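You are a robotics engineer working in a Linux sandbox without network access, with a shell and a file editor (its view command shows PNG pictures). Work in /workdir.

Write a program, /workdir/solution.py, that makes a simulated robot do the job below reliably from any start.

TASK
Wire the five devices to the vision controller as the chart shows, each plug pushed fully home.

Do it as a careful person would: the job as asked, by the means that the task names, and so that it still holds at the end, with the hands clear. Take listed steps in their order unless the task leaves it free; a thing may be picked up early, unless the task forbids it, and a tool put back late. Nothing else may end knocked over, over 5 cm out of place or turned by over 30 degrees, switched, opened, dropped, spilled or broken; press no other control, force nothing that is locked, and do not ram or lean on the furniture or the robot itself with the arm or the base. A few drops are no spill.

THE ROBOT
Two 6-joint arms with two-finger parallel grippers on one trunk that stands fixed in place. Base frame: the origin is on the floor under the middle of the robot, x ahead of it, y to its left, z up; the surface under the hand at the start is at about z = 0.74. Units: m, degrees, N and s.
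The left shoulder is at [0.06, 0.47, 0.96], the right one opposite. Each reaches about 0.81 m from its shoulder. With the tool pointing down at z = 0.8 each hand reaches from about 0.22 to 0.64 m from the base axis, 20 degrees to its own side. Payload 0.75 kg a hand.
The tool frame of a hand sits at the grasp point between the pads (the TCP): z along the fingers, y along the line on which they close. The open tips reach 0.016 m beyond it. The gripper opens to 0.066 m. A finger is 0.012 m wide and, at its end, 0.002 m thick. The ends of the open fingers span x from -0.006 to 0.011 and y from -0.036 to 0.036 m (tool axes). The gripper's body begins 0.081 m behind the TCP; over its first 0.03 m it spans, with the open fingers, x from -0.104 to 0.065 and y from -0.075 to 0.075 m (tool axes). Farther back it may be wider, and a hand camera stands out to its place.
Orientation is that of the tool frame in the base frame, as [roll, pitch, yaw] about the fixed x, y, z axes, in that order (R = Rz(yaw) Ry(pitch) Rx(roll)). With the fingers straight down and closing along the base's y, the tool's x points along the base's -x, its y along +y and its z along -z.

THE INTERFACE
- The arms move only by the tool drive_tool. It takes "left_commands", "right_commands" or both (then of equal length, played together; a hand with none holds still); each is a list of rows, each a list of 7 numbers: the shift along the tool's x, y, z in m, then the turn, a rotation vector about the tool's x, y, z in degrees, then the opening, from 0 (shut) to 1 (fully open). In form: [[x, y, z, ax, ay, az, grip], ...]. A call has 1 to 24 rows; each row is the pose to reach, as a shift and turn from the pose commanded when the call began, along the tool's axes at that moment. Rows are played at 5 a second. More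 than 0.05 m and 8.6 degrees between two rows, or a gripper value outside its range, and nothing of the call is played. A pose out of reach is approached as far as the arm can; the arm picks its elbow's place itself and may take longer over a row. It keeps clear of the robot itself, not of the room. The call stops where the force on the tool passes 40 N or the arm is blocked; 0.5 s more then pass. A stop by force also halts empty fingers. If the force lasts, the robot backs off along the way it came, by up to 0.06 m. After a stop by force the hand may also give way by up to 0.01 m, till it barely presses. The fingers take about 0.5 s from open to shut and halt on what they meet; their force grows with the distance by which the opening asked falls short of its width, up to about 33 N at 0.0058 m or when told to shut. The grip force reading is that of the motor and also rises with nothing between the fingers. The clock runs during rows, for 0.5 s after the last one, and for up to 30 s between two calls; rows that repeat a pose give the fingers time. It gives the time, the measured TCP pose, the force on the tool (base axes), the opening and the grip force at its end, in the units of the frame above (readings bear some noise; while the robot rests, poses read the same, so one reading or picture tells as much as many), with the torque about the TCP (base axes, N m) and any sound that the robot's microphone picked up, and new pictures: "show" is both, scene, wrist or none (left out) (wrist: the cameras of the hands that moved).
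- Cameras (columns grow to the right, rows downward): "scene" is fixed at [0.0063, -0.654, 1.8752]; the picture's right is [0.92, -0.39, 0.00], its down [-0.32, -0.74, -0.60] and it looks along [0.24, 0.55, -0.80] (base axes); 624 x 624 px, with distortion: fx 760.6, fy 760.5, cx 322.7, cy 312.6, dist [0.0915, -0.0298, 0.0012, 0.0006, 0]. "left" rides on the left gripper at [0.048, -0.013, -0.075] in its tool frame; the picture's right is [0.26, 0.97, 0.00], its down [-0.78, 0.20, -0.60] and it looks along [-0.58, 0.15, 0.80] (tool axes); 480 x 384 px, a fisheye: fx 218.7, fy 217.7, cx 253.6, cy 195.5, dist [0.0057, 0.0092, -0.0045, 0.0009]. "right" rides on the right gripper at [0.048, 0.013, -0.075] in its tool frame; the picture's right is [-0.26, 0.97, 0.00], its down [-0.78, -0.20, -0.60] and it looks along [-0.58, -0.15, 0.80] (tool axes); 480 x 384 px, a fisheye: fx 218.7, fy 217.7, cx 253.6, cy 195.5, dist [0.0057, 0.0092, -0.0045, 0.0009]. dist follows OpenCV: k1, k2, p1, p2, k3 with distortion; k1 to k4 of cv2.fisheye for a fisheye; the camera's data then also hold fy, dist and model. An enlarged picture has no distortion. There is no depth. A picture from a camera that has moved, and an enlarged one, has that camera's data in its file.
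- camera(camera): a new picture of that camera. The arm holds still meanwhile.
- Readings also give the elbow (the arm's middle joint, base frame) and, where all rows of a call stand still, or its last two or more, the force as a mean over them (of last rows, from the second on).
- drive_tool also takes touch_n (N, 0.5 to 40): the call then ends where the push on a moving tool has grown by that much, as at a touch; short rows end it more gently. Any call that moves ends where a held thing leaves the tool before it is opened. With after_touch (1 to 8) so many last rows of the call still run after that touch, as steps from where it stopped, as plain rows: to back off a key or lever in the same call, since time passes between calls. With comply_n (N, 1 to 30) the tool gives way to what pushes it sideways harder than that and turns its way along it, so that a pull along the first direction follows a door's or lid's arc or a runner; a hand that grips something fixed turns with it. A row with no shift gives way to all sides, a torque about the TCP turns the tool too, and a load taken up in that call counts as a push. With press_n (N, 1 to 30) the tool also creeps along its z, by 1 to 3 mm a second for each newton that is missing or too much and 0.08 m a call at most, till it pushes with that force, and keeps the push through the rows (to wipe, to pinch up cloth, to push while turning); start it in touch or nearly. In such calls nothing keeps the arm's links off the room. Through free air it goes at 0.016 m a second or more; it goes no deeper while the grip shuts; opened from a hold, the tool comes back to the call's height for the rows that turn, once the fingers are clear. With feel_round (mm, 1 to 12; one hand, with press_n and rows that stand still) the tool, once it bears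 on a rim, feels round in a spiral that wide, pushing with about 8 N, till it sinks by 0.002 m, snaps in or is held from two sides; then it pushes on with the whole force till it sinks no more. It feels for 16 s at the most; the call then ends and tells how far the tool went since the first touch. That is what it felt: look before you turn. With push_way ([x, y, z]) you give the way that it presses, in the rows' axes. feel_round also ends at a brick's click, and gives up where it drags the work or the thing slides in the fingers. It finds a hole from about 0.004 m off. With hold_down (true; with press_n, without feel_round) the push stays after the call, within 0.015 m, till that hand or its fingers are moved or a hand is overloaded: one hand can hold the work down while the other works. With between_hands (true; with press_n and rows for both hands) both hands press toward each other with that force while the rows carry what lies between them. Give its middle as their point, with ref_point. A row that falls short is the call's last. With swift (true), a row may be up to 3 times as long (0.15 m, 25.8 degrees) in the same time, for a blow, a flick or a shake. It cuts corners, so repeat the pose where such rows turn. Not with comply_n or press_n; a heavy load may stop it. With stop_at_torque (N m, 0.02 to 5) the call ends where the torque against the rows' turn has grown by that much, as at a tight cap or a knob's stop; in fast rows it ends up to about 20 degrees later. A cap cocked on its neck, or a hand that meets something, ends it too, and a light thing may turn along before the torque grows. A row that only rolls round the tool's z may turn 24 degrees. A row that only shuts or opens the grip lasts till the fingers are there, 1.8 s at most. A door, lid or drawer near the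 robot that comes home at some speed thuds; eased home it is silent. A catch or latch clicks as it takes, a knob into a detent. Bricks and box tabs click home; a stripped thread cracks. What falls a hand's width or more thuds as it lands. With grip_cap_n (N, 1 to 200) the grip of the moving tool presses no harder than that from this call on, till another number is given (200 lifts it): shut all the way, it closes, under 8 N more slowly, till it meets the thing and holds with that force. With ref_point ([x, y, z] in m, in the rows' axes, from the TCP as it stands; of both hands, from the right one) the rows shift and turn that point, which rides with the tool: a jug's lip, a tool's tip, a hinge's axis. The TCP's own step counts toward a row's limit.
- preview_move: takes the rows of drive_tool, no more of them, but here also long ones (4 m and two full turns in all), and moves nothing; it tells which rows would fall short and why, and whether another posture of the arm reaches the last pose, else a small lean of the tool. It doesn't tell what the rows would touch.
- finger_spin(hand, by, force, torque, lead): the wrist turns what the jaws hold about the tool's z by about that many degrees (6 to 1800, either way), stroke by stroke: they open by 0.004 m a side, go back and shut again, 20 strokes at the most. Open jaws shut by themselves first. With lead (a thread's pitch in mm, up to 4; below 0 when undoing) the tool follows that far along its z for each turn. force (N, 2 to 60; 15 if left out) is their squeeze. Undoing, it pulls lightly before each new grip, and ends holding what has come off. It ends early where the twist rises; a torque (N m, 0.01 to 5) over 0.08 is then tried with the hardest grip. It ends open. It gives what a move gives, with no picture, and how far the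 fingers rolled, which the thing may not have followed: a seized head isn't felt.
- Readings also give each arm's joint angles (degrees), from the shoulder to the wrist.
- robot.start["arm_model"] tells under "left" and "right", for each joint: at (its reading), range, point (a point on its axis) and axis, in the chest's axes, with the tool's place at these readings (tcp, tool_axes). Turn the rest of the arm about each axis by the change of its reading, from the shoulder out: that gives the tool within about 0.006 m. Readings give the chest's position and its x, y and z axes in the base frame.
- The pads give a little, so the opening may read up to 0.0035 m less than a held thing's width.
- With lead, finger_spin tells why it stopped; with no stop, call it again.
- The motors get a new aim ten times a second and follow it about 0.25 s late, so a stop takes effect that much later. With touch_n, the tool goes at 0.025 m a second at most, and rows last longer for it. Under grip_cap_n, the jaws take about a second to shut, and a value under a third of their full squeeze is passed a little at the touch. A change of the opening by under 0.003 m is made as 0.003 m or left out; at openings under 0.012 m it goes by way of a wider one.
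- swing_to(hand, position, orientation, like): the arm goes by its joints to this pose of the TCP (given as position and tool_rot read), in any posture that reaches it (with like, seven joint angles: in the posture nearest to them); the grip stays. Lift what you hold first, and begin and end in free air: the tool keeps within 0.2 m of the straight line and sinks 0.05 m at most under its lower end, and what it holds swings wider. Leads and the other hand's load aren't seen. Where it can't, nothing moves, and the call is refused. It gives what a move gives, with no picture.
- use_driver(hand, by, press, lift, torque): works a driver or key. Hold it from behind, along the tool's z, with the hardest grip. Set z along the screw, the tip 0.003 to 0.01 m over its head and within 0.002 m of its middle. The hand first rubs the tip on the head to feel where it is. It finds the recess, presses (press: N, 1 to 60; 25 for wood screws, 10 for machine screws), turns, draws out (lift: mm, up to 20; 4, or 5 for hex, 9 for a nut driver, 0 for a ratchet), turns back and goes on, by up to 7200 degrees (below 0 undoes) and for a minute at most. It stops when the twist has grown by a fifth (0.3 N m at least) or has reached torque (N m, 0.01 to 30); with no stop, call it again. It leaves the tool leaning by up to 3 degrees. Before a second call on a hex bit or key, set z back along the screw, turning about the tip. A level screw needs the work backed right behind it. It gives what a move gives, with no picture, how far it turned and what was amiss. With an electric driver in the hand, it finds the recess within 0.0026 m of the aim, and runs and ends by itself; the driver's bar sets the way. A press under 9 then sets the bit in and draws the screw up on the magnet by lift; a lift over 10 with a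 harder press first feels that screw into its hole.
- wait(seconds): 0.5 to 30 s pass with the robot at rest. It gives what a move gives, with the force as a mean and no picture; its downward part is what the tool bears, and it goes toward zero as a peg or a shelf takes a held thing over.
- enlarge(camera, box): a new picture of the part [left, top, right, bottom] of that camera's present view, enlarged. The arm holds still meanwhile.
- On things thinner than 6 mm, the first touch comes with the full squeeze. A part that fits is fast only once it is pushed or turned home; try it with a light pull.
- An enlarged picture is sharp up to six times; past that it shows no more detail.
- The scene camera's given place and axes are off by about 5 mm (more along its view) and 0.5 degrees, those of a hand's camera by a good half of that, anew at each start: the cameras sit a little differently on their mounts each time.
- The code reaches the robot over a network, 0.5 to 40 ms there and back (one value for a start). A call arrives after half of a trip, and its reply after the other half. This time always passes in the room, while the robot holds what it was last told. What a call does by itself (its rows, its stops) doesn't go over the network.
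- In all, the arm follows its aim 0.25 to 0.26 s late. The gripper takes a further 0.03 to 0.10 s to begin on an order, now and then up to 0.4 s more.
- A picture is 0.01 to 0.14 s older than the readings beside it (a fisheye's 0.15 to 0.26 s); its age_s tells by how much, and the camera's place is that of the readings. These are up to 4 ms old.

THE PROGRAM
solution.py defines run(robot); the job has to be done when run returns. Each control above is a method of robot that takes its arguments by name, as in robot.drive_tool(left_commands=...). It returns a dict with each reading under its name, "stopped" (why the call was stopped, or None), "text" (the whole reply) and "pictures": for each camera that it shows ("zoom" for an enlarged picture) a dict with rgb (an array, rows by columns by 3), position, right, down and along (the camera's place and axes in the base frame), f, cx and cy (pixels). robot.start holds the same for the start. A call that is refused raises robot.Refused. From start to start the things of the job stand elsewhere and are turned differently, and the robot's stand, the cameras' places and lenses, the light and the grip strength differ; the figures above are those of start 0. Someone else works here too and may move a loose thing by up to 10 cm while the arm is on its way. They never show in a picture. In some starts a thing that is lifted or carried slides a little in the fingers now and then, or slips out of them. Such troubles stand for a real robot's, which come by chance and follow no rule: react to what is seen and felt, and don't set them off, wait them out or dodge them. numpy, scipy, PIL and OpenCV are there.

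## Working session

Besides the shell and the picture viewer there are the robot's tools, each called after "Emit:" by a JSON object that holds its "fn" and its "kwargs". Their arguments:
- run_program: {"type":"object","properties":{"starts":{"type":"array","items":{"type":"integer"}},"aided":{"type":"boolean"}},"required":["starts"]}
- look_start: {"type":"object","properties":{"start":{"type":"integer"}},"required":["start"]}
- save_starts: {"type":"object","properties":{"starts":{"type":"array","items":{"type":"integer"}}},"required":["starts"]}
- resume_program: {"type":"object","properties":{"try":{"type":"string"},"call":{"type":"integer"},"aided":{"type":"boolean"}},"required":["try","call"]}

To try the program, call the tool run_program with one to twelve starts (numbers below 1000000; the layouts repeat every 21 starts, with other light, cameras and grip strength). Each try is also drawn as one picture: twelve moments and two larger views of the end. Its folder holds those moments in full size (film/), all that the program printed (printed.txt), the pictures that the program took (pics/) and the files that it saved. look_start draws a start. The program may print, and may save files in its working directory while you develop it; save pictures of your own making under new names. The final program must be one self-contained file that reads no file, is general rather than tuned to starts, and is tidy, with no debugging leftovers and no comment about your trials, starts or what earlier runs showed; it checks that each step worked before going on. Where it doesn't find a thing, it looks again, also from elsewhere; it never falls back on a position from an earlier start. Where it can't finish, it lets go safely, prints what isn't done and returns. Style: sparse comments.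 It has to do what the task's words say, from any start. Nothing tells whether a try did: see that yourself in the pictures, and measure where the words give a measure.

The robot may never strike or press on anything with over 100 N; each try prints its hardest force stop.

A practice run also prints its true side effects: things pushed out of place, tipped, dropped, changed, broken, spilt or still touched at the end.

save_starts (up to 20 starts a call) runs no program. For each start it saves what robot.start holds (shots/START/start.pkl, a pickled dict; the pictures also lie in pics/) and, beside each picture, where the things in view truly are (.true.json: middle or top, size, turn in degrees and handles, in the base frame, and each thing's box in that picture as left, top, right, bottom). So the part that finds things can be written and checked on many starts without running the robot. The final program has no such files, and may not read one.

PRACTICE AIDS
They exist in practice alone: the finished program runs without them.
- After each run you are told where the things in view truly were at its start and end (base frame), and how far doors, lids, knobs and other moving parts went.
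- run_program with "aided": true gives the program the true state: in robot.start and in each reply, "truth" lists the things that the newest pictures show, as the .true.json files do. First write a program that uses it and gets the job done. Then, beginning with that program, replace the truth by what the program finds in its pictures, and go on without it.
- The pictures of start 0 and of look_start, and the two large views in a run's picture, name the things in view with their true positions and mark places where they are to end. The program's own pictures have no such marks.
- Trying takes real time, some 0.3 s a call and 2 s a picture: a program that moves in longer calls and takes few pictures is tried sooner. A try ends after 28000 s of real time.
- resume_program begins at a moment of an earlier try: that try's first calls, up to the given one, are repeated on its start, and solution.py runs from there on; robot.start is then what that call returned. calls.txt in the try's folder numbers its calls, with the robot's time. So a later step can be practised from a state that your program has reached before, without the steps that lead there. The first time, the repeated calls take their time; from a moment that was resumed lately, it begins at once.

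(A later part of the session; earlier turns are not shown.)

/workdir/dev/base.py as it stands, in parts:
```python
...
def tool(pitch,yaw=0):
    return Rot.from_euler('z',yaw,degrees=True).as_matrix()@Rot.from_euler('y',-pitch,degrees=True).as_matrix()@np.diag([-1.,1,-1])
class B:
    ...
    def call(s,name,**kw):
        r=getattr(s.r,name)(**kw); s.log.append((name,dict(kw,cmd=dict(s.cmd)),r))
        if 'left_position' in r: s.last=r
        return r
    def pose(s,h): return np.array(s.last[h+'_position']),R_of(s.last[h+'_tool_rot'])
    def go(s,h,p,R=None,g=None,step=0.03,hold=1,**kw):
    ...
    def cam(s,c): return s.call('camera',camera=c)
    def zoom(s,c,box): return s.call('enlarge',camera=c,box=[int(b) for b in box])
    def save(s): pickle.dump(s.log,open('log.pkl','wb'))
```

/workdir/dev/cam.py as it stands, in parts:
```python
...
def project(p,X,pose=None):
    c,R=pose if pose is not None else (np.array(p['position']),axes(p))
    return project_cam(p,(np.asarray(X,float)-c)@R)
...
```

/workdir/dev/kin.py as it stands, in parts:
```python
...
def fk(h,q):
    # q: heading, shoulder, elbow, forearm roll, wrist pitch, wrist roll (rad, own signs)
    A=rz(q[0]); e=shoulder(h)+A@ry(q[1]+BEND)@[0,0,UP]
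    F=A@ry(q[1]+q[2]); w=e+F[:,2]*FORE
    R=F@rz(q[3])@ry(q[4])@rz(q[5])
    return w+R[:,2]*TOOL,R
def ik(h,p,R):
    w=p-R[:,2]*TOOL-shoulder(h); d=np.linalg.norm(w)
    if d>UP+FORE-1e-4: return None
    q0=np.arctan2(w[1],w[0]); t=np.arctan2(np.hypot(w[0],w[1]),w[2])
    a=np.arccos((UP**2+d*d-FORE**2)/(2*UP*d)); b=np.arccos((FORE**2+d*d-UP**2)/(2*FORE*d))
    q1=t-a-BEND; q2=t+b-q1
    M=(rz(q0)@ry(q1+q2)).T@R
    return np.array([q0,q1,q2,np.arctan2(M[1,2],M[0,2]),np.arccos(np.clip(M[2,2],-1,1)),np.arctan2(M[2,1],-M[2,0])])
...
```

View /workdir/view/a.png

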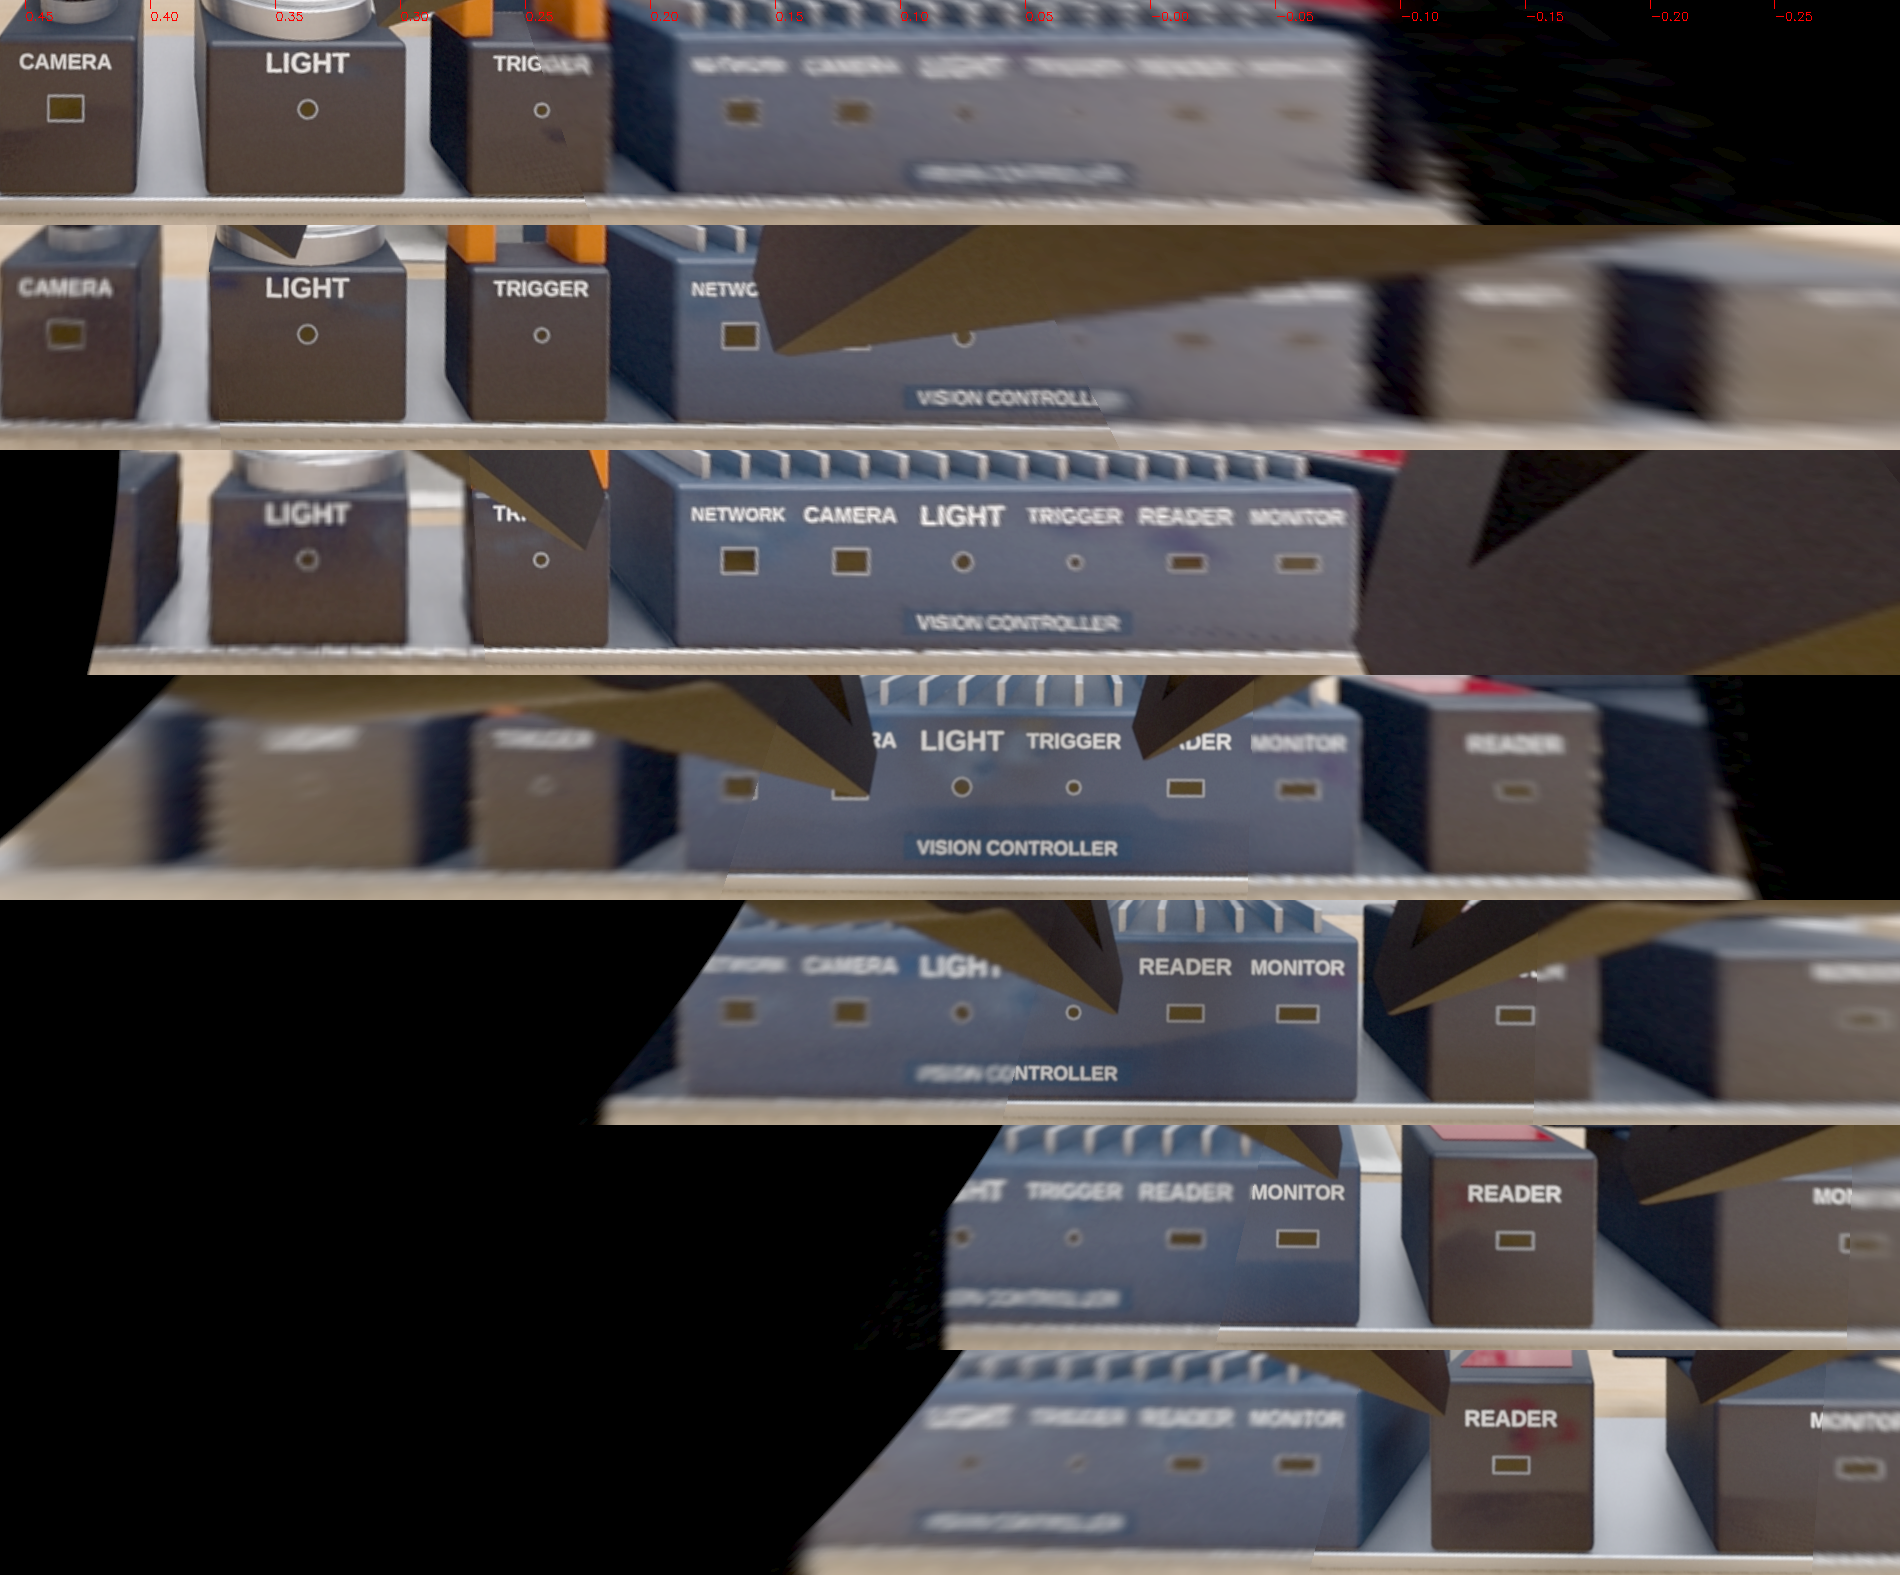

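```bash
cd /workdir; python3 -c "
import importlib
for m in ['matplotlib','numba','skimage','sklearn','torch','fontTools','mujoco']:
    print(m, importlib.util.find_spec(m) is not None) if hasattr(importlib,'util') else None
import importlib.util, PIL
print(PIL.__version__,[(m,importlib.util.find_spec(m) is not None) for m in ['matplotlib','numba','skimage','sklearn','torch','fontTools']])"; which gcc cc fc-list
cat > solution.py <<'E'
import sys; sys.path.insert(0,'/workdir/dev')
from base import *
from cam import *
def run(robot):
    b=B(robot)
    b.go('right',[0.3,-0.35,1.05],tool(0))
    b.go('left',[0.3,0.35,1.05],tool(0))
    def shots(h,X):
        p=b.cam(h)['pictures'][h]; u,v=project(p,X); u=np.clip(u,70,410); v=np.clip(v,70,314)
        b.zoom(h,[u-70,v-70,u+70,v+70])
    for h,P in (('left',[((0.305,0.197),260),((0.381,0.065),307),((0.33,0.057),280)]),('right',[((0.229,0.07),101),((0.373,-0.124),67)])):
        for (x,y),a in P:
            a=(a+180)%360-180
            for da,pit,z in ((0,15,0.79),(50*(1 if h=='left' else -1),15,0.79),(100*(1 if h=='left' else -1),10,0.79)):
                b.go(h,[x,y,z],tool(pit,a+da),hold=3); shots(h,[x,y,0.746])
        b.go(h,[0.33,0.3 if h=='left' else -0.25,0.85],tool(0,-60 if h=='left' else 60),hold=3)
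        for g in (1,0.6,0.3,0.0):
            b.go(h,b.cmd[h][0],g=g,hold=5); b.cam(h)
            b.zoom(h,[190,110,310,230] if g<0.7 else [140,70,360,290])
        b.go(h,[0.3,0.35 if h=='left' else -0.35,1.05],tool(0),g=1)
    b.save()
E
```

```text
12.3.0 [('matplotlib', False), ('numba', False), ('skimage', False), ('sklearn', False), ('torch', False), ('fontTools', False)]which: no gcc in (/usr/local/sbin:/usr/local/bin:/usr/sbin:/usr/bin:/sbin:/bin)
which: no cc in (/usr/local/sbin:/usr/local/bin:/usr/sbin:/usr/bin:/sbin:/bin)
which: no fc-list in (/usr/local/sbin:/usr/local/bin:/usr/sbin:/usr/bin:/sbin:/bin)
```

Emit:
{"fn": "run_program", "kwargs": {"starts": [0]}}

```text
start 0: the program ran to its end; ended at 76 s after 75 calls; force stops 0; side effects: none; picture: runs/006_start0/film.png
truly, at the start (base frame, m): green lead middle [0.24, -0.104, 0.743]; green plug middle [0.185, 0.074, 0.747], turned 11.0 degrees; green plug middle [0.229, 0.07, 0.747], turned 11.0 degrees; red lead middle [0.327, -0.289, 0.743]; red plug middle [0.373, -0.124, 0.746], turned -23.0 degrees; red plug middle [0.407, -0.151, 0.746], turned -23.0 degrees; yellow lead middle [0.264, 0.194, 0.743]; yellow plug middle [0.291, 0.037, 0.746], turned -170.0 degrees; yellow plug middle [0.33, 0.057, 0.746], turned -170.0 degrees; white lead middle [0.38, 0.204, 0.743]; white plug middle [0.381, 0.065, 0.746], turned -143.0 degrees; white plug middle [0.407, 0.1, 0.746], turned -143.0 degrees; blue lead middle [0.353, 0.351, 0.743]; blue plug middle [0.305, 0.197, 0.746], turned 170.0 degrees; blue plug middle [0.348, 0.201, 0.746], turned 170.0 degrees
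truly, at the end (base frame, m): green lead middle [0.24, -0.104, 0.743]; green plug middle [0.185, 0.074, 0.747], turned 11.0 degrees; green plug middle [0.229, 0.07, 0.747], turned 11.0 degrees; red lead middle [0.327, -0.289, 0.743]; red plug middle [0.373, -0.124, 0.746], turned -23.0 degrees; red plug middle [0.407, -0.151, 0.746], turned -23.0 degrees; yellow lead middle [0.264, 0.194, 0.743]; yellow plug middle [0.291, 0.037, 0.746], turned -170.0 degrees; yellow plug middle [0.33, 0.057, 0.746], turned -170.0 degrees; white lead middle [0.38, 0.204, 0.743]; white plug middle [0.381, 0.065, 0.746], turned -143.0 degrees; white plug middle [0.407, 0.1, 0.746], turned -143.0 degrees; blue lead middle [0.353, 0.351, 0.743]; blue plug middle [0.305, 0.197, 0.746], turned 170.0 degrees; blue plug middle [0.348, 0.201, 0.746], turned 170.0 degrees; wiring chart middle [0.771, 0.071, 0.903], turned -92.0 degrees
```

```bash
cd /workdir; python3 - <<'E'
import pickle, numpy as np, cv2
L=pickle.load(open(f'runs/006_start0/log.pkl','rb'))
z=[r['pictures']['zoom'] for n,k,r in L if n=='enlarge']
ims=[cv2.resize(p['rgb'][::-1,::-1],(320,320),interpolation=cv2.INTER_AREA) for p in z]
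while len(ims)%6: ims.append(ims[0]*0)
cv2.imwrite('view/a.png',np.vstack([np.hstack(ims[i:i+6]) for i in range(0,len(ims),6)])[...,::-1])
print([r['left_width'] for n,k,r in L if n=='drive_tool'])
E
```

```text
[0.0659, 0.0659, 0.0659, 0.0659, 0.0659, 0.0659, 0.0659, 0.0659, 0.0659, 0.0659, 0.0659, 0.0659, 0.0659, 0.04, 0.0198, 0.0, 0.0659, 0.0659, 0.0659, 0.0659, 0.0659, 0.0659, 0.0659, 0.0659, 0.0659, 0.0659, 0.0659, 0.0659, 0.0659]
```

View /workdir/view/a.png

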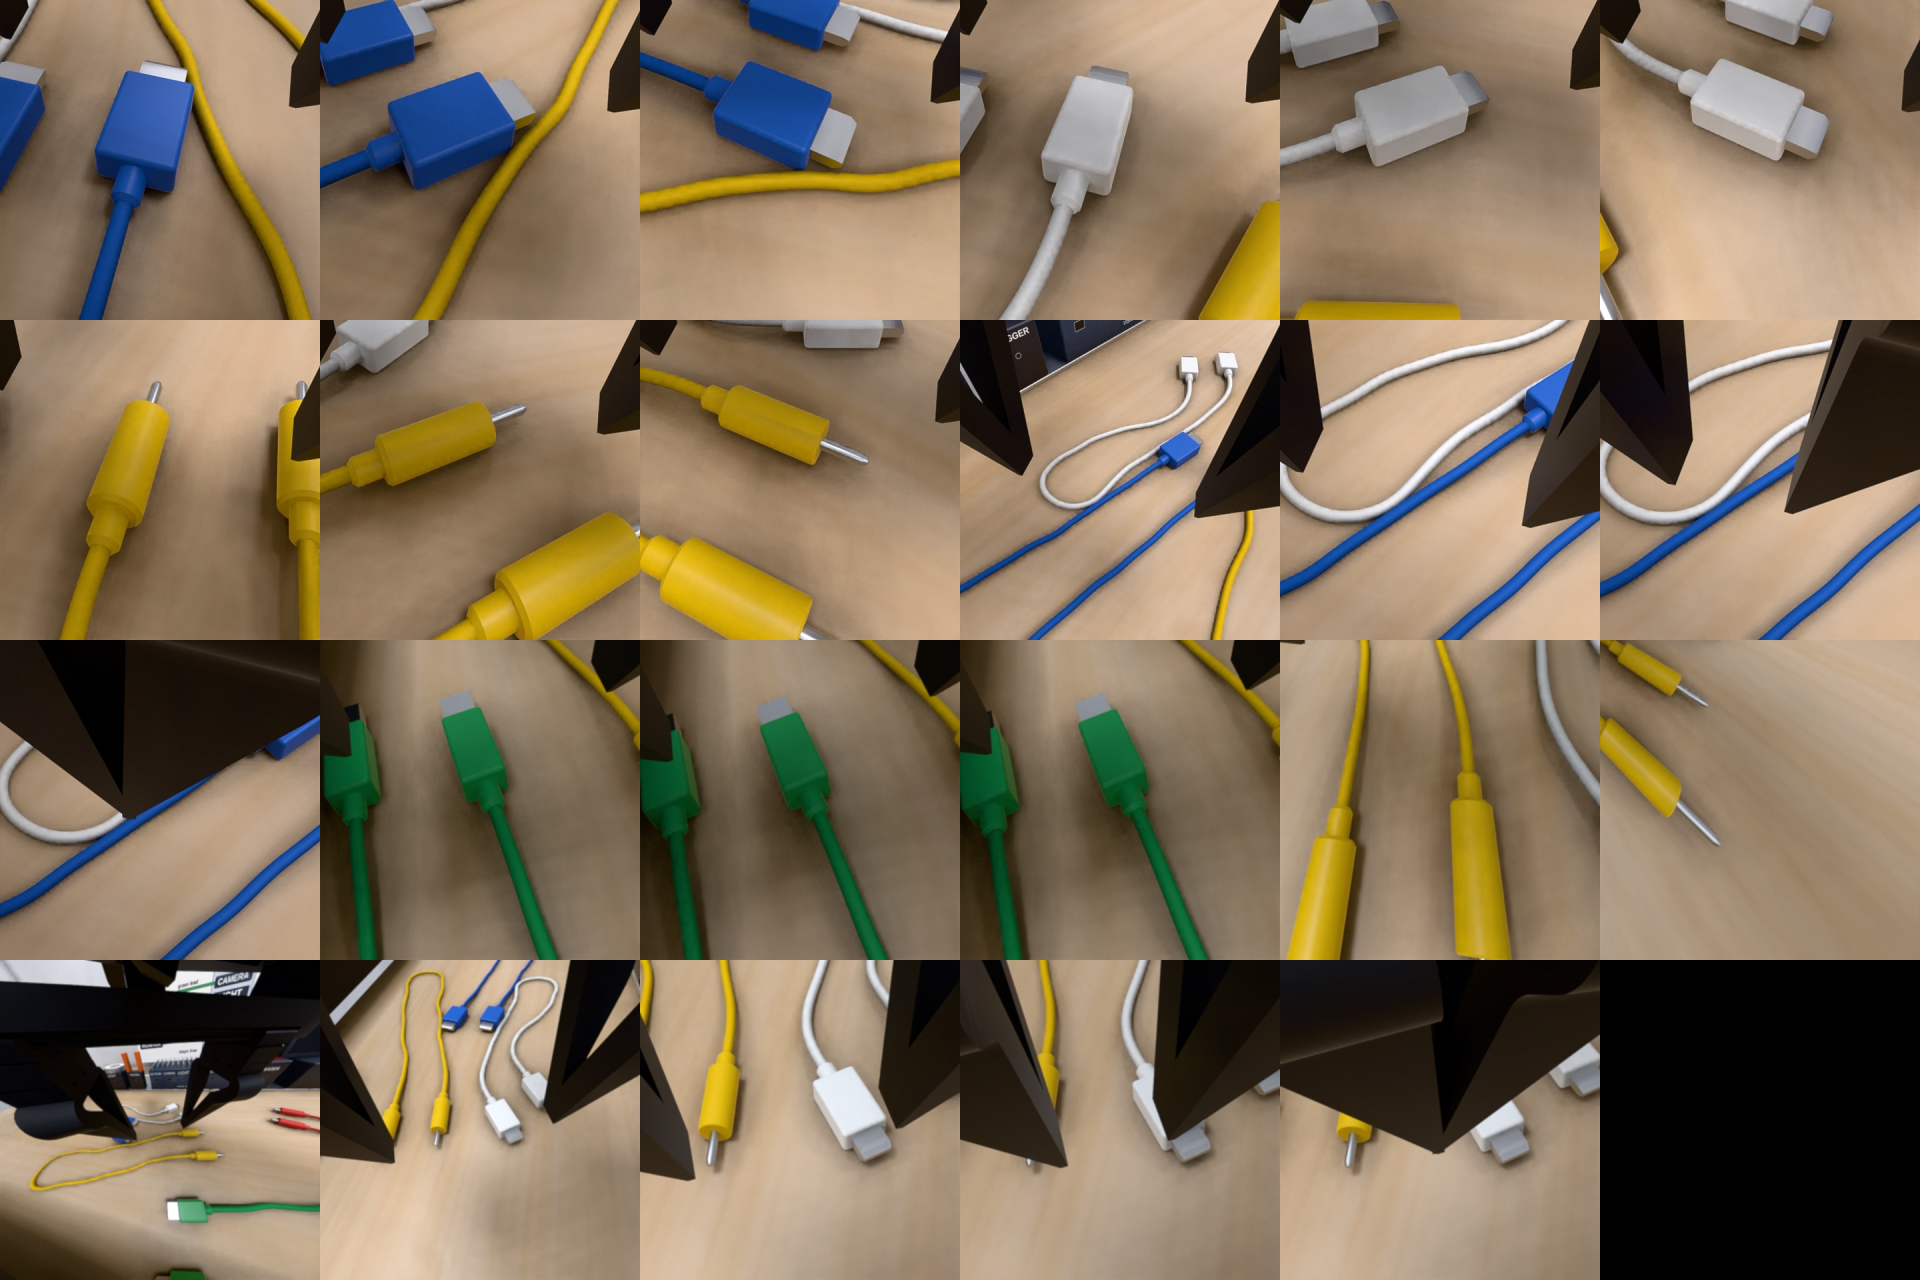

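```bash
cd /workdir; python3 - <<'E'
import sys; sys.path.insert(0,'dev')
import pickle, numpy as np, cv2
from cam import *
np.set_printoptions(precision=3,suppress=True,linewidth=200)
L=pickle.load(open(f'runs/006_start0/log.pkl','rb'))
for n,k,r in L:
    if n=='drive_tool' and 'right_commands' in k:
        h='right'
        print(h[0],k['cmd'][h][0],np.array(r[h+'_position']),r[h+'_tool_rot'],r[h+'_joint angles'],r['stopped'], [x for x in r['text'].split('\n') if x.split(':')[0] not in r and 'allow' not in x])
ims=[]
for s in (2,3,11,13):
    p=pickle.load(open(f'shots/{s}/start.pkl','rb'))['pictures']['scene']; im=p['rgb'].copy()
    for x,z,c in ((0.16,0.74,(255,0,0)),(0.16,0.833,(0,255,0)),(0.16,0.79,(255,255,0))):
        for y in np.arange(-0.6,0.6,0.02): cv2.circle(im,tuple(project(p,[x,y,z]).round().astype(int)),1,c,-1)
    ims.append((255*(im/255)**0.6).astype(np.uint8)[150:])
cv2.imwrite('view/a.png',np.vstack([np.hstack(ims[:2]),np.hstack(ims[2:])])[...,::-1])
E
```

```text
r [ 0.3  -0.35  1.05] [ 0.3   -0.349  1.049] [179.8, -0.5, -180.0] [26.4, -16.8, 0.0, 109.8, 0.4, 87.3, 26.3] None []
r [0.229 0.07  0.79 ] [0.231 0.063 0.797] [-179.7, 14.8, -80.3] [69.6, 44.1, 0.0, 74.6, 9.4, 48.7, -35.5] None []
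r [0.229 0.07  0.79 ] [0.232 0.063 0.796] [179.9, 14.3, -83.3] [69.8, 44.3, 0.0, 74.3, 8.6, 48.9, -31.9] None []
r [0.229 0.07  0.79 ] [0.232 0.064 0.796] [179.9, 14.7, -83.6] [69.8, 44.3, 0.0, 74.3, 8.8, 48.6, -31.7] None []
r [ 0.373 -0.124  0.79 ] [0.295 0.123 0.8  ] [-178.7, 15.8, -59.3] [64.5, 70.6, 0.0, 21.5, 12.6, 78.1, -57.5] None []
r [ 0.373 -0.124  0.79 ] [0.296 0.119 0.783] [180.0, 15.2, -109.5] [68.0, 61.4, 0.0, 43.2, 0.8, 60.2, -2.9] None []
r [ 0.373 -0.124  0.79 ] [0.296 0.122 0.8  ] [178.1, 12.1, -154.6] [70.5, 70.3, 0.0, 21.6, -7.4, 78.3, 45.8] None []
r [ 0.33 -0.25  0.85] [0.376 0.015 0.839] [-179.4, 1.1, -61.4] [56.7, 54.4, 0.0, 44.8, 0.7, 79.7, -62.0] None []
r [ 0.33 -0.25  0.85] [0.376 0.015 0.839] [-179.3, 1.2, -61.4] [56.7, 54.3, 0.0, 44.8, 0.7, 79.7, -62.0] None []
r [ 0.33 -0.25  0.85] [0.376 0.015 0.842] [-179.2, 1.2, -61.4] [56.7, 54.3, 0.0, 44.3, 0.7, 80.1, -62.0] None []
r [ 0.33 -0.25  0.85] [0.376 0.015 0.843] [-179.2, 1.2, -61.4] [56.7, 54.2, 0.0, 44.4, 0.6, 80.1, -62.0] None []
r [ 0.33 -0.25  0.85] [0.376 0.015 0.843] [-179.0, 1.2, -61.4] [56.7, 54.2, 0.0, 44.4, 0.6, 80.0, -62.0] None []
r [ 0.3  -0.35  1.05] [ 0.431 -0.055  1.015] [179.9, 2.5, -109.5] [47.8, 51.8, 0.0, 15.5, 1.2, 110.5, -22.3] None []
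```

View /workdir/view/a.png

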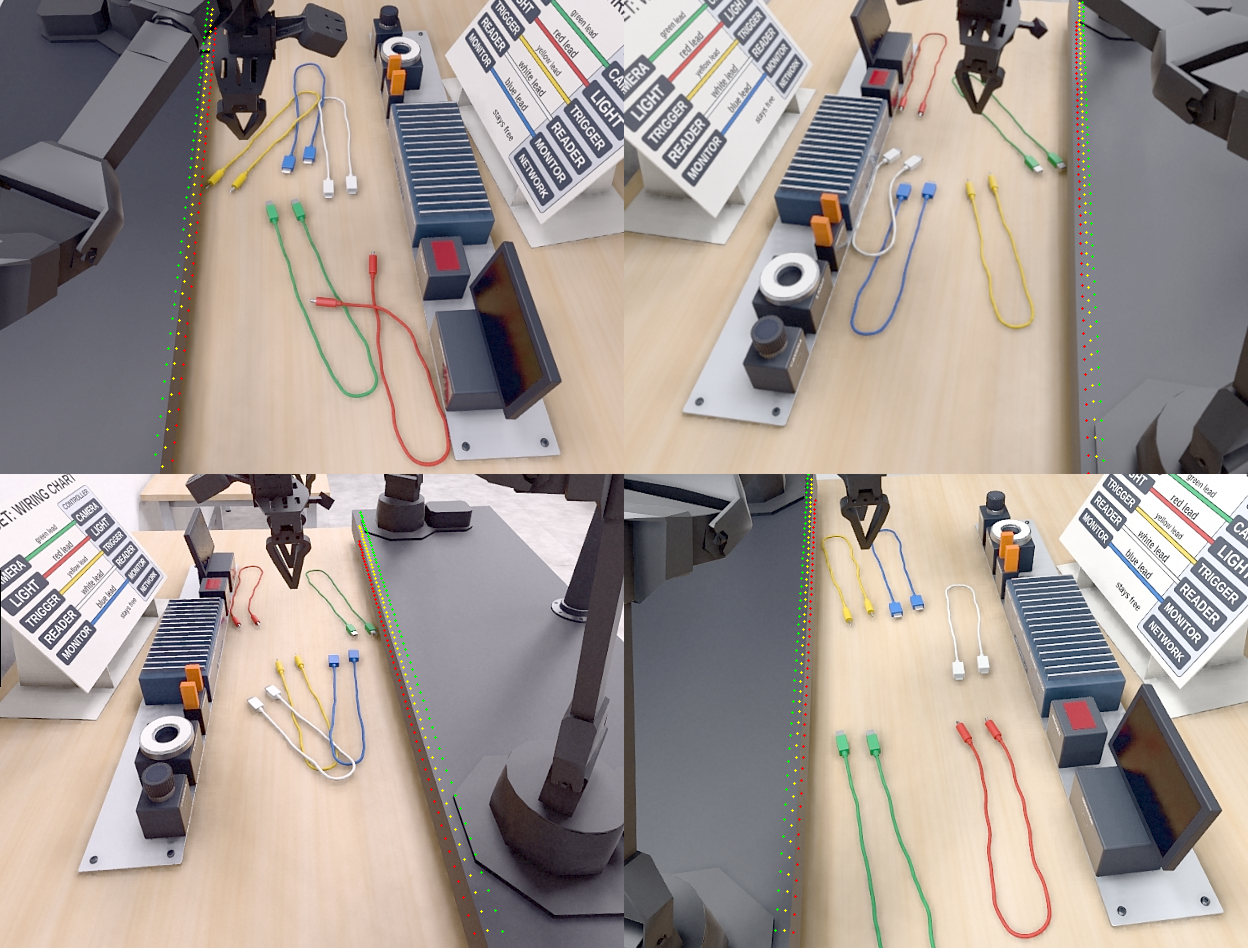

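```bash
cd /workdir; cat > solution.py <<'E'
import sys; sys.path.insert(0,'/workdir/dev')
from base import *
from kin import *
np.set_printoptions(precision=2,suppress=True,linewidth=200)
def run(robot):
    b=B(robot)
    b.go('right',[0.3,-0.35,1.05],tool(0))
    b.go('left',[0.3,0.35,1.05],tool(0))
    D=[]
    for h,p,R in (('right',[0.47,-0.06,0.80],tool(30)),('left',[0.47,0.36,0.80],tool(15))):
        b.go(h,p,R,hold=3)
        q0=ik(h,*b.cmd[h])
        seq=list(np.arange(0,1.5,0.15))+list(np.arange(1.5,-1.5,-0.15))+list(np.arange(-1.5,0.01,0.15))+[0,0,1,-1,1,-1,0.5,-0.5,0]
        for a in seq:
            qc=q0+np.radians(a)*np.array([1,1,-1,1,1,1]); b.go(h,*fk(h,qc),hold=0)
            q=ik(h,*b.pose(h)); D.append((h,a,qc,q))
            print(h[0],round(a,2),np.degrees(q-q0)*[1,1,-1,1,1,1],b.last[h+'_contact_force'],b.last['time'])
        for t in (0.5,2,10):
            b.call('wait',seconds=t); print('wait',np.degrees(ik(h,*b.pose(h))-q0)*[1,1,-1,1,1,1])
        r=b.call('preview_move',**{h+'_commands':[[0,0,0.0,0,0,0,1],[0.3,0,0.0,0,0,0,1]]}); print({k:v for k,v in r.items() if k!='pictures'})
        b.go(h,[0.3,0.35 if h=='left' else -0.35,1.05],tool(0))
    b.save()
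E
```

```text
(no output)
```

Emit:
{"fn": "run_program", "kwargs": {"starts": [3]}}

```text
start 3: the program ran to its end; ended at 118 s after 114 calls; force stops 0; side effects: none; picture: runs/007_start3/film.png
truly, at the start (base frame, m): green lead middle [0.32, -0.22, 0.743]; green plug middle [0.194, -0.082, 0.747], turned 36.0 degrees; green plug middle [0.236, -0.067, 0.747], turned 36.0 degrees; red lead middle [0.482, -0.369, 0.743]; red plug middle [0.462, -0.198, 0.746], turned 0.0 degrees; red plug middle [0.505, -0.21, 0.746], turned 0.0 degrees; yellow lead middle [0.276, 0.147, 0.743]; yellow plug middle [0.303, -0.013, 0.746], turned -163.0 degrees; yellow plug middle [0.34, 0.01, 0.746], turned -163.0 degrees; white lead middle [0.487, 0.078, 0.745]; white plug middle [0.451, -0.04, 0.746], turned 146.0 degrees; white plug middle [0.493, -0.053, 0.746], turned 146.0 degrees; blue lead middle [0.441, 0.184, 0.743]; blue plug middle [0.41, 0.025, 0.746], turned 176.0 degrees; blue plug middle [0.453, 0.034, 0.746], turned 176.0 degrees
truly, at the end (base frame, m): green lead middle [0.32, -0.22, 0.743]; green plug middle [0.194, -0.082, 0.747], turned 36.0 degrees; green plug middle [0.236, -0.067, 0.747], turned 36.0 degrees; red lead middle [0.482, -0.369, 0.743]; red plug middle [0.462, -0.198, 0.746], turned 0.0 degrees; red plug middle [0.505, -0.21, 0.746], turned 0.0 degrees; yellow lead middle [0.276, 0.147, 0.743]; yellow plug middle [0.303, -0.013, 0.746], turned -163.0 degrees; yellow plug middle [0.34, 0.01, 0.746], turned -163.0 degrees; white lead middle [0.487, 0.078, 0.745]; white plug middle [0.451, -0.04, 0.746], turned 146.0 degrees; white plug middle [0.493, -0.053, 0.746], turned 146.0 degrees; blue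 lead middle [0.441, 0.184, 0.743]; blue plug middle [0.41, 0.025, 0.746], turned 176.0 degrees; blue plug middle [0.453, 0.034, 0.746], turned 176.0 degrees
 0.92  0.47 -0.96  0.2   0.85] [6.8, -1.7, -3.6] 80.5
l -0.15 [-0.11  0.78  0.19 -1.04  0.04  0.76] [5.4, -1.5, -3.5] 81.2
l -0.3 [-0.38  0.75  0.16 -1.14  0.13  0.49] [4.9, -1.0, -2.7] 81.9
l -0.45 [-0.44  0.5  -0.27 -1.79 -0.75  0.62] [6.5, -2.2, -3.7] 82.7
l -0.6 [-0.47  0.48 -0.26 -1.87 -0.64  0.65] [3.9, -1.3, -4.1] 83.4
l -0.75 [-0.7   0.35 -0.38 -1.87 -0.73  0.43] [4.4, -0.7, -4.5] 84.1
l -0.9 [-0.83  0.29 -0.31 -1.91 -0.63 -0.24] [5.3, -0.8, -4.0] 84.8
l -1.05 [-1.01  0.26 -0.32 -1.97 -0.63 -0.44] [4.3, -1.9, -4.4] 85.5
l -1.2 [-1.2  -0.12 -0.58 -1.91 -0.84 -0.86] [6.6, -1.4, -3.2] 86.2
l -1.35 [-1.34 -0.26 -0.66 -2.09 -0.92 -0.93] [5.7, -1.1, -4.1] 87.0
l -1.5 [-1.32 -0.54 -0.9  -3.12 -1.12 -0.28] [6.4, -2.6, -2.8] 87.7
l -1.35 [-1.35 -0.54 -0.92 -3.01 -1.12 -0.22] [3.0, -0.9, -1.7] 88.4
l -1.2 [-1.33 -0.56 -0.95 -2.75 -1.17 -0.04] [2.2, -0.2, -2.9] 89.1
l -1.05 [-1.04 -0.56 -0.96 -2.86 -1.18  0.24] [2.2, -0.6, -1.4] 89.8
l -0.9 [-0.99 -0.62 -0.99 -2.14 -1.09  0.23] [0.2, -0.3, -2.3] 90.7
l -0.75 [-0.87 -0.61 -0.94 -2.3  -0.97  0.49] [-2.4, -0.2, -0.5] 91.4
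l -0.6 [-0.76 -0.56 -0.65 -1.86 -0.4   0.31] [-5.0, 2.5, 0.5] 92.1
l -0.45 [-0.71 -0.55 -0.6  -1.9  -0.37  0.4 ] [-3.3, 1.6, -0.8] 92.8
l -0.3 [-0.61 -0.61 -0.68 -1.86 -0.49  0.46] [-4.4, 1.7, 2.0] 93.6
l -0.15 [-0.59 -0.47 -0.48 -1.13 -0.37  0.04] [-4.6, 1.7, 1.6] 94.3
l -0.0 [-0.31 -0.36 -0.41 -1.35 -0.35  0.49] [-5.0, 1.6, 0.5] 95.0
l 0 [-0.32 -0.36 -0.44 -1.25 -0.47  0.4 ] [-3.7, 1.2, 1.5] 95.7
l 0 [-0.32 -0.36 -0.42 -1.26 -0.44  0.41] [-4.1, 1.3, 1.2] 96.4
l 1 [ 0.96  0.65  0.79 -0.97  1.03  2.28] [-4.9, 1.5, 1.2] 97.1
l -1 [-1.05 -0.02 -0.39 -1.77 -0.47 -0.16] [5.9, -2.1, -2.8] 97.8
l 1 [ 1.02  0.54  0.46 -0.98  0.58  2.33] [-4.6, 1.3, 0.0] 98.6
l -1 [-1.18  0.26 -0.34 -1.94 -0.75 -0.34] [6.0, -1.2, -3.7] 99.4
l 0.5 [ 0.27  0.29  0.16 -0.91  0.1   0.85] [-5.1, 2.1, 1.9] 100.1
l -0.5 [-0.41  0.3  -0.02 -1.53 -0.66  0.73] [4.1, -1.0, -0.9] 100.8
l 0 [-0.32  0.29 -0.09 -1.19 -0.33  0.81] [-1.4, 0.1, -1.1] 101.5
wait [-0.35  0.3  -0.05 -0.99 -0.25  0.61]
wait [-0.34  0.27 -0.08 -0.91 -0.34  0.55]
wait [-0.26  0.23  0.07 -1.   -0.16  0.71]
{'stopped': None, 'text': "left hand would fall short: row 2 (row 2: the arm would meet the robot's body; short by 0.082 m and 0.0 degrees; no clear posture reaches the last pose from here)", 'left hand would fall short': "row 2 (row 2: the arm would meet the robot's body; short by 0.082 m and 0.0 degrees; no clear posture reaches the last pose from here)"}
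```

```bash
cd /workdir; cut -c1-700 runs/007_start3/printed.txt | awk 'NR<=54 || (NR>54 && NR%2==0) || NR>94'
```

```text
r 0.0 [-0.09 -0.24  0.01  0.69  0.27 -0.49] [-5.3, -6.4, 1.7] 9.1
r 0.15 [-0.1  -0.16  0.02  0.63  0.25 -0.34] [-4.0, -6.8, 1.9] 9.8
r 0.3 [ 0.22 -0.02  0.11  0.46  0.25  0.08] [-3.8, -5.2, 1.4] 10.5
r 0.45 [ 0.35  0.31  0.64  0.81  0.9  -0.04] [-4.2, -5.4, 2.1] 11.3
r 0.6 [0.49 0.29 0.64 0.77 0.65 0.45] [-2.7, -3.5, 1.8] 12.1
r 0.75 [0.6  0.38 0.61 0.9  0.8  0.41] [-3.7, -4.7, 0.9] 12.8
r 0.9 [0.81 0.49 0.68 0.84 0.88 0.65] [-3.7, -4.4, 1.5] 13.6
r 1.05 [0.96 0.72 0.79 0.93 1.13 0.86] [-4.9, -6.9, 1.7] 14.3
r 1.2 [1.03 1.02 1.13 1.18 1.3  0.64] [-5.3, -6.1, 2.0] 15.0
r 1.35 [1.12 1.02 1.15 1.62 1.33 0.94] [-4.9, -6.9, 2.2] 15.7
r 1.5 [1.26 0.99 1.11 1.62 1.29 0.89] [-4.6, -6.3, 2.1] 16.4
r 1.35 [1.26 1.03 1.11 1.6  1.25 0.92] [-4.9, -6.5, 1.0] 17.1
r 1.2 [1.26 1.09 1.23 1.75 1.39 0.7 ] [-5.1, -5.3, 0.9] 17.8
r 1.05 [1.05 1.12 1.26 1.2  1.33 0.81] [-0.5, 0.2, 0.4] 18.9
r 0.9 [0.95 1.12 1.24 1.22 1.22 0.8 ] [-0.6, 0.0, 0.6] 19.6
r 0.75 [0.77 1.13 1.29 1.35 1.34 0.45] [-0.3, -1.6, 0.5] 20.4
r 0.6 [0.68 1.19 1.18 1.01 0.75 0.41] [4.0, 5.7, 0.0] 21.1
r 0.45 [0.53 1.14 1.05 1.13 0.64 0.22] [4.3, 5.5, -0.9] 21.8
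r 0.3 [ 0.33  1.07  0.87  1.07  0.55 -0.03] [3.6, 4.3, -1.3] 22.5
r 0.15 [ 0.27  1.15  0.77  0.79  0.49 -0.08] [5.4, 7.9, -1.4] 23.2
r 0.0 [ 0.04  1.08  0.66  0.78  0.39 -0.53] [3.6, 4.5, -2.1] 23.9
r -0.15 [-0.18  1.07  0.68  0.8   0.41 -0.74] [4.2, 5.5, -1.5] 24.6
r -0.3 [-0.22  1.01  0.31 -0.04  0.01 -0.58] [5.3, 7.0, -3.1] 25.3
r -0.45 [-0.44  1.    0.34 -0.02  0.03 -0.63] [5.6, 6.6, -1.9] 26.1
r -0.6 [-0.53  0.96  0.27 -0.06  0.   -0.92] [5.9, 7.9, -3.4] 26.8
r -0.75 [-0.65  0.78 -0.25 -0.42 -0.58 -0.81] [5.8, 8.1, -3.9] 27.5
r -0.9 [-0.8   0.68 -0.17 -0.27 -0.56 -1.2 ] [5.8, 7.6, -4.6] 28.2
r -1.05 [-0.93  0.58 -0.18 -0.35 -0.52 -1.38] [5.8, 8.2, -4.5] 28.9
r -1.2 [-1.16  0.15 -0.79 -0.56 -1.13 -1.53] [5.9, 8.9, -4.2] 29.6
r -1.35 [-1.24  0.15 -0.82 -0.59 -1.15 -1.65] [5.5, 7.5, -3.4] 30.3
r -1.5 [-1.53  0.12 -0.64 -0.48 -0.97 -2.15] [6.8, 8.6, -3.8] 31.0
r -1.35 [-1.51  0.05 -0.76 -0.76 -1.11 -1.83] [5.3, 4.3, -2.9] 31.7
r -1.2 [-1.32 -0.02 -0.82 -0.75 -1.1  -1.67] [3.5, 5.5, -3.9] 32.5
r -1.05 [-1.25 -0.   -0.78 -0.77 -1.   -1.52] [2.9, 3.0, -2.6] 33.2
r -0.9 [-1.02 -0.01 -0.77 -0.74 -1.02 -1.27] [2.8, 3.8, -1.4] 33.9
r -0.75 [-0.82 -0.04 -0.81 -0.7  -1.12 -1.12] [2.1, 2.1, -2.3] 34.6
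r -0.6 [-0.69 -0.04 -0.49 -0.37 -0.13 -1.02] [-1.9, -2.0, -1.4] 35.3
r -0.45 [-0.53  0.06 -0.26 -0.28 -0.05 -0.83] [-1.1, -2.2, -0.8] 36.0
r -0.3 [-0.5  -0.01 -0.21  0.19 -0.21 -0.75] [-3.4, -4.6, 0.5] 36.7
r -0.15 [-0.3  -0.03 -0.14  0.25 -0.13 -0.82] [-3.4, -4.6, 0.7] 37.4
r -0.0 [-0.1  -0.01 -0.07  0.18  0.15 -0.19] [-3.6, -6.9, 0.0] 38.1
r 0 [-0.1  -0.04  0.07  0.27  0.29 -0.32] [-4.2, -7.1, 1.2] 38.9
r 0 [-0.07  0.    0.17  0.28  0.4  -0.24] [-4.2, -5.7, 1.1] 39.6
r 1 [1.02 0.53 0.71 1.12 1.23 0.64] [-3.8, -6.9, 1.4] 40.3
r -1 [-1.25  0.52 -0.13 -0.2  -0.63 -1.37] [5.8, 7.3, -2.5] 41.1
r 1 [1.08 0.53 0.69 1.02 1.07 0.69] [-5.5, -7.0, 1.5] 41.8
r -1 [-1.26  0.45 -0.42 -0.33 -0.82 -1.21] [7.1, 8.7, -3.4] 42.5
r 0.5 [0.54 0.37 0.21 0.6  0.69 0.11] [-4.8, -6.4, 0.8] 43.2
r -0.5 [-0.48  0.39  0.14 -0.03 -0.12 -0.3 ] [4.5, 6.5, -1.1] 43.9
r 0 [-0.11  0.34 -0.01 -0.16 -0.03 -0.02] [0.0, -1.1, -0.9] 44.6
wait [-0.07  0.38  0.08 -0.15  0.08  0.07]
wait [-0.08  0.33  0.04 -0.11 -0.02  0.04]
wait [-0.05  0.35  0.18 -0.04  0.1  -0.03]
{'stopped': None, 'text': "right hand would fall short: row 2 (row 2: the arm would meet the robot's body; short by 0.095 m and 0.0 degrees; no clear posture reaches the last pose from here; it does with the tool turned by [0.0, 30.0, 0.0] degrees about the base axes)", 'right hand would fall short': "row 2 (row 2: the arm would meet the robot's body; short by 0.095 m and 0.0 degrees; no clear posture reaches the last pose from here; it does with the tool turned by [0.0, 30.0, 0.0] degrees about the base axes)"}
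l 0.15 [-0.03 -0.37 -0.24 -1.09  0.12  0.84] [-4.1, 1.0, 1.9] 66.9
l 0.45 [ 0.11  0.09  0.04 -0.49  0.17  0.53] [-5.5, 0.3, 1.6] 68.3
l 0.75 [ 0.55  0.43  0.55 -0.71  0.84  1.84] [-4.1, -0.3, 1.8] 69.8
l 1.05 [ 0.71  0.71  0.75 -0.07  0.89  1.53] [-5.1, 1.8, 0.3] 71.2
l 1.35 [1.13 1.15 1.36 0.01 1.62 1.99] [-4.5, 1.6, 1.8] 72.6
l 1.35 [1.19 1.11 1.33 0.5  1.4  1.81] [-2.3, 0.8, 1.1] 74.0
l 1.05 [ 0.98  1.18  1.28 -0.06  0.95  1.88] [3.4, -1.6, -0.3] 75.5
l 0.75 [ 0.94  1.12  1.22 -0.23  0.92  2.  ] [4.2, 0.1, -1.8] 76.9
l 0.45 [ 0.55  1.14  0.96 -0.57  0.77  1.22] [4.3, -1.8, -1.2] 78.3
l 0.15 [ 0.25  1.08  0.62 -0.72  0.24  0.93] [6.8, -1.2, -2.6] 79.7
l -0.15 [-0.11  0.78  0.19 -1.04  0.04  0.76] [5.4, -1.5, -3.5] 81.2
l -0.45 [-0.44  0.5  -0.27 -1.79 -0.75  0.62] [6.5, -2.2, -3.7] 82.7
l -0.75 [-0.7   0.35 -0.38 -1.87 -0.73  0.43] [4.4, -0.7, -4.5] 84.1
l -1.05 [-1.01  0.26 -0.32 -1.97 -0.63 -0.44] [4.3, -1.9, -4.4] 85.5
l -1.35 [-1.34 -0.26 -0.66 -2.09 -0.92 -0.93] [5.7, -1.1, -4.1] 87.0
l -1.35 [-1.35 -0.54 -0.92 -3.01 -1.12 -0.22] [3.0, -0.9, -1.7] 88.4
l -1.05 [-1.04 -0.56 -0.96 -2.86 -1.18  0.24] [2.2, -0.6, -1.4] 89.8
l -0.75 [-0.87 -0.61 -0.94 -2.3  -0.97  0.49] [-2.4, -0.2, -0.5] 91.4
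l -0.45 [-0.71 -0.55 -0.6  -1.9  -0.37  0.4 ] [-3.3, 1.6, -0.8] 92.8
l -0.15 [-0.59 -0.47 -0.48 -1.13 -0.37  0.04] [-4.6, 1.7, 1.6] 94.3
l -0.0 [-0.31 -0.36 -0.41 -1.35 -0.35  0.49] [-5.0, 1.6, 0.5] 95.0
l 0 [-0.32 -0.36 -0.44 -1.25 -0.47  0.4 ] [-3.7, 1.2, 1.5] 95.7
l 0 [-0.32 -0.36 -0.42 -1.26 -0.44  0.41] [-4.1, 1.3, 1.2] 96.4
l 1 [ 0.96  0.65  0.79 -0.97  1.03  2.28] [-4.9, 1.5, 1.2] 97.1
l -1 [-1.05 -0.02 -0.39 -1.77 -0.47 -0.16] [5.9, -2.1, -2.8] 97.8
l 1 [ 1.02  0.54  0.46 -0.98  0.58  2.33] [-4.6, 1.3, 0.0] 98.6
l -1 [-1.18  0.26 -0.34 -1.94 -0.75 -0.34] [6.0, -1.2, -3.7] 99.4
l 0.5 [ 0.27  0.29  0.16 -0.91  0.1   0.85] [-5.1, 2.1, 1.9] 100.1
l -0.5 [-0.41  0.3  -0.02 -1.53 -0.66  0.73] [4.1, -1.0, -0.9] 100.8
l 0 [-0.32  0.29 -0.09 -1.19 -0.33  0.81] [-1.4, 0.1, -1.1] 101.5
wait [-0.35  0.3  -0.05 -0.99 -0.25  0.61]
wait [-0.34  0.27 -0.08 -0.91 -0.34  0.55]
wait [-0.26  0.23  0.07 -1.   -0.16  0.71]
{'stopped': None, 'text': "left hand would fall short: row 2 (row 2: the arm would meet the robot's body; short by 0.082 m and 0.0 degrees; no clear posture reaches the last pose from here)", 'left hand would fall short': "row 2 (row 2: the arm would meet the robot's body; short by 0.082 m and 0.0 degrees; no clear posture reaches the last pose from here)"}
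```

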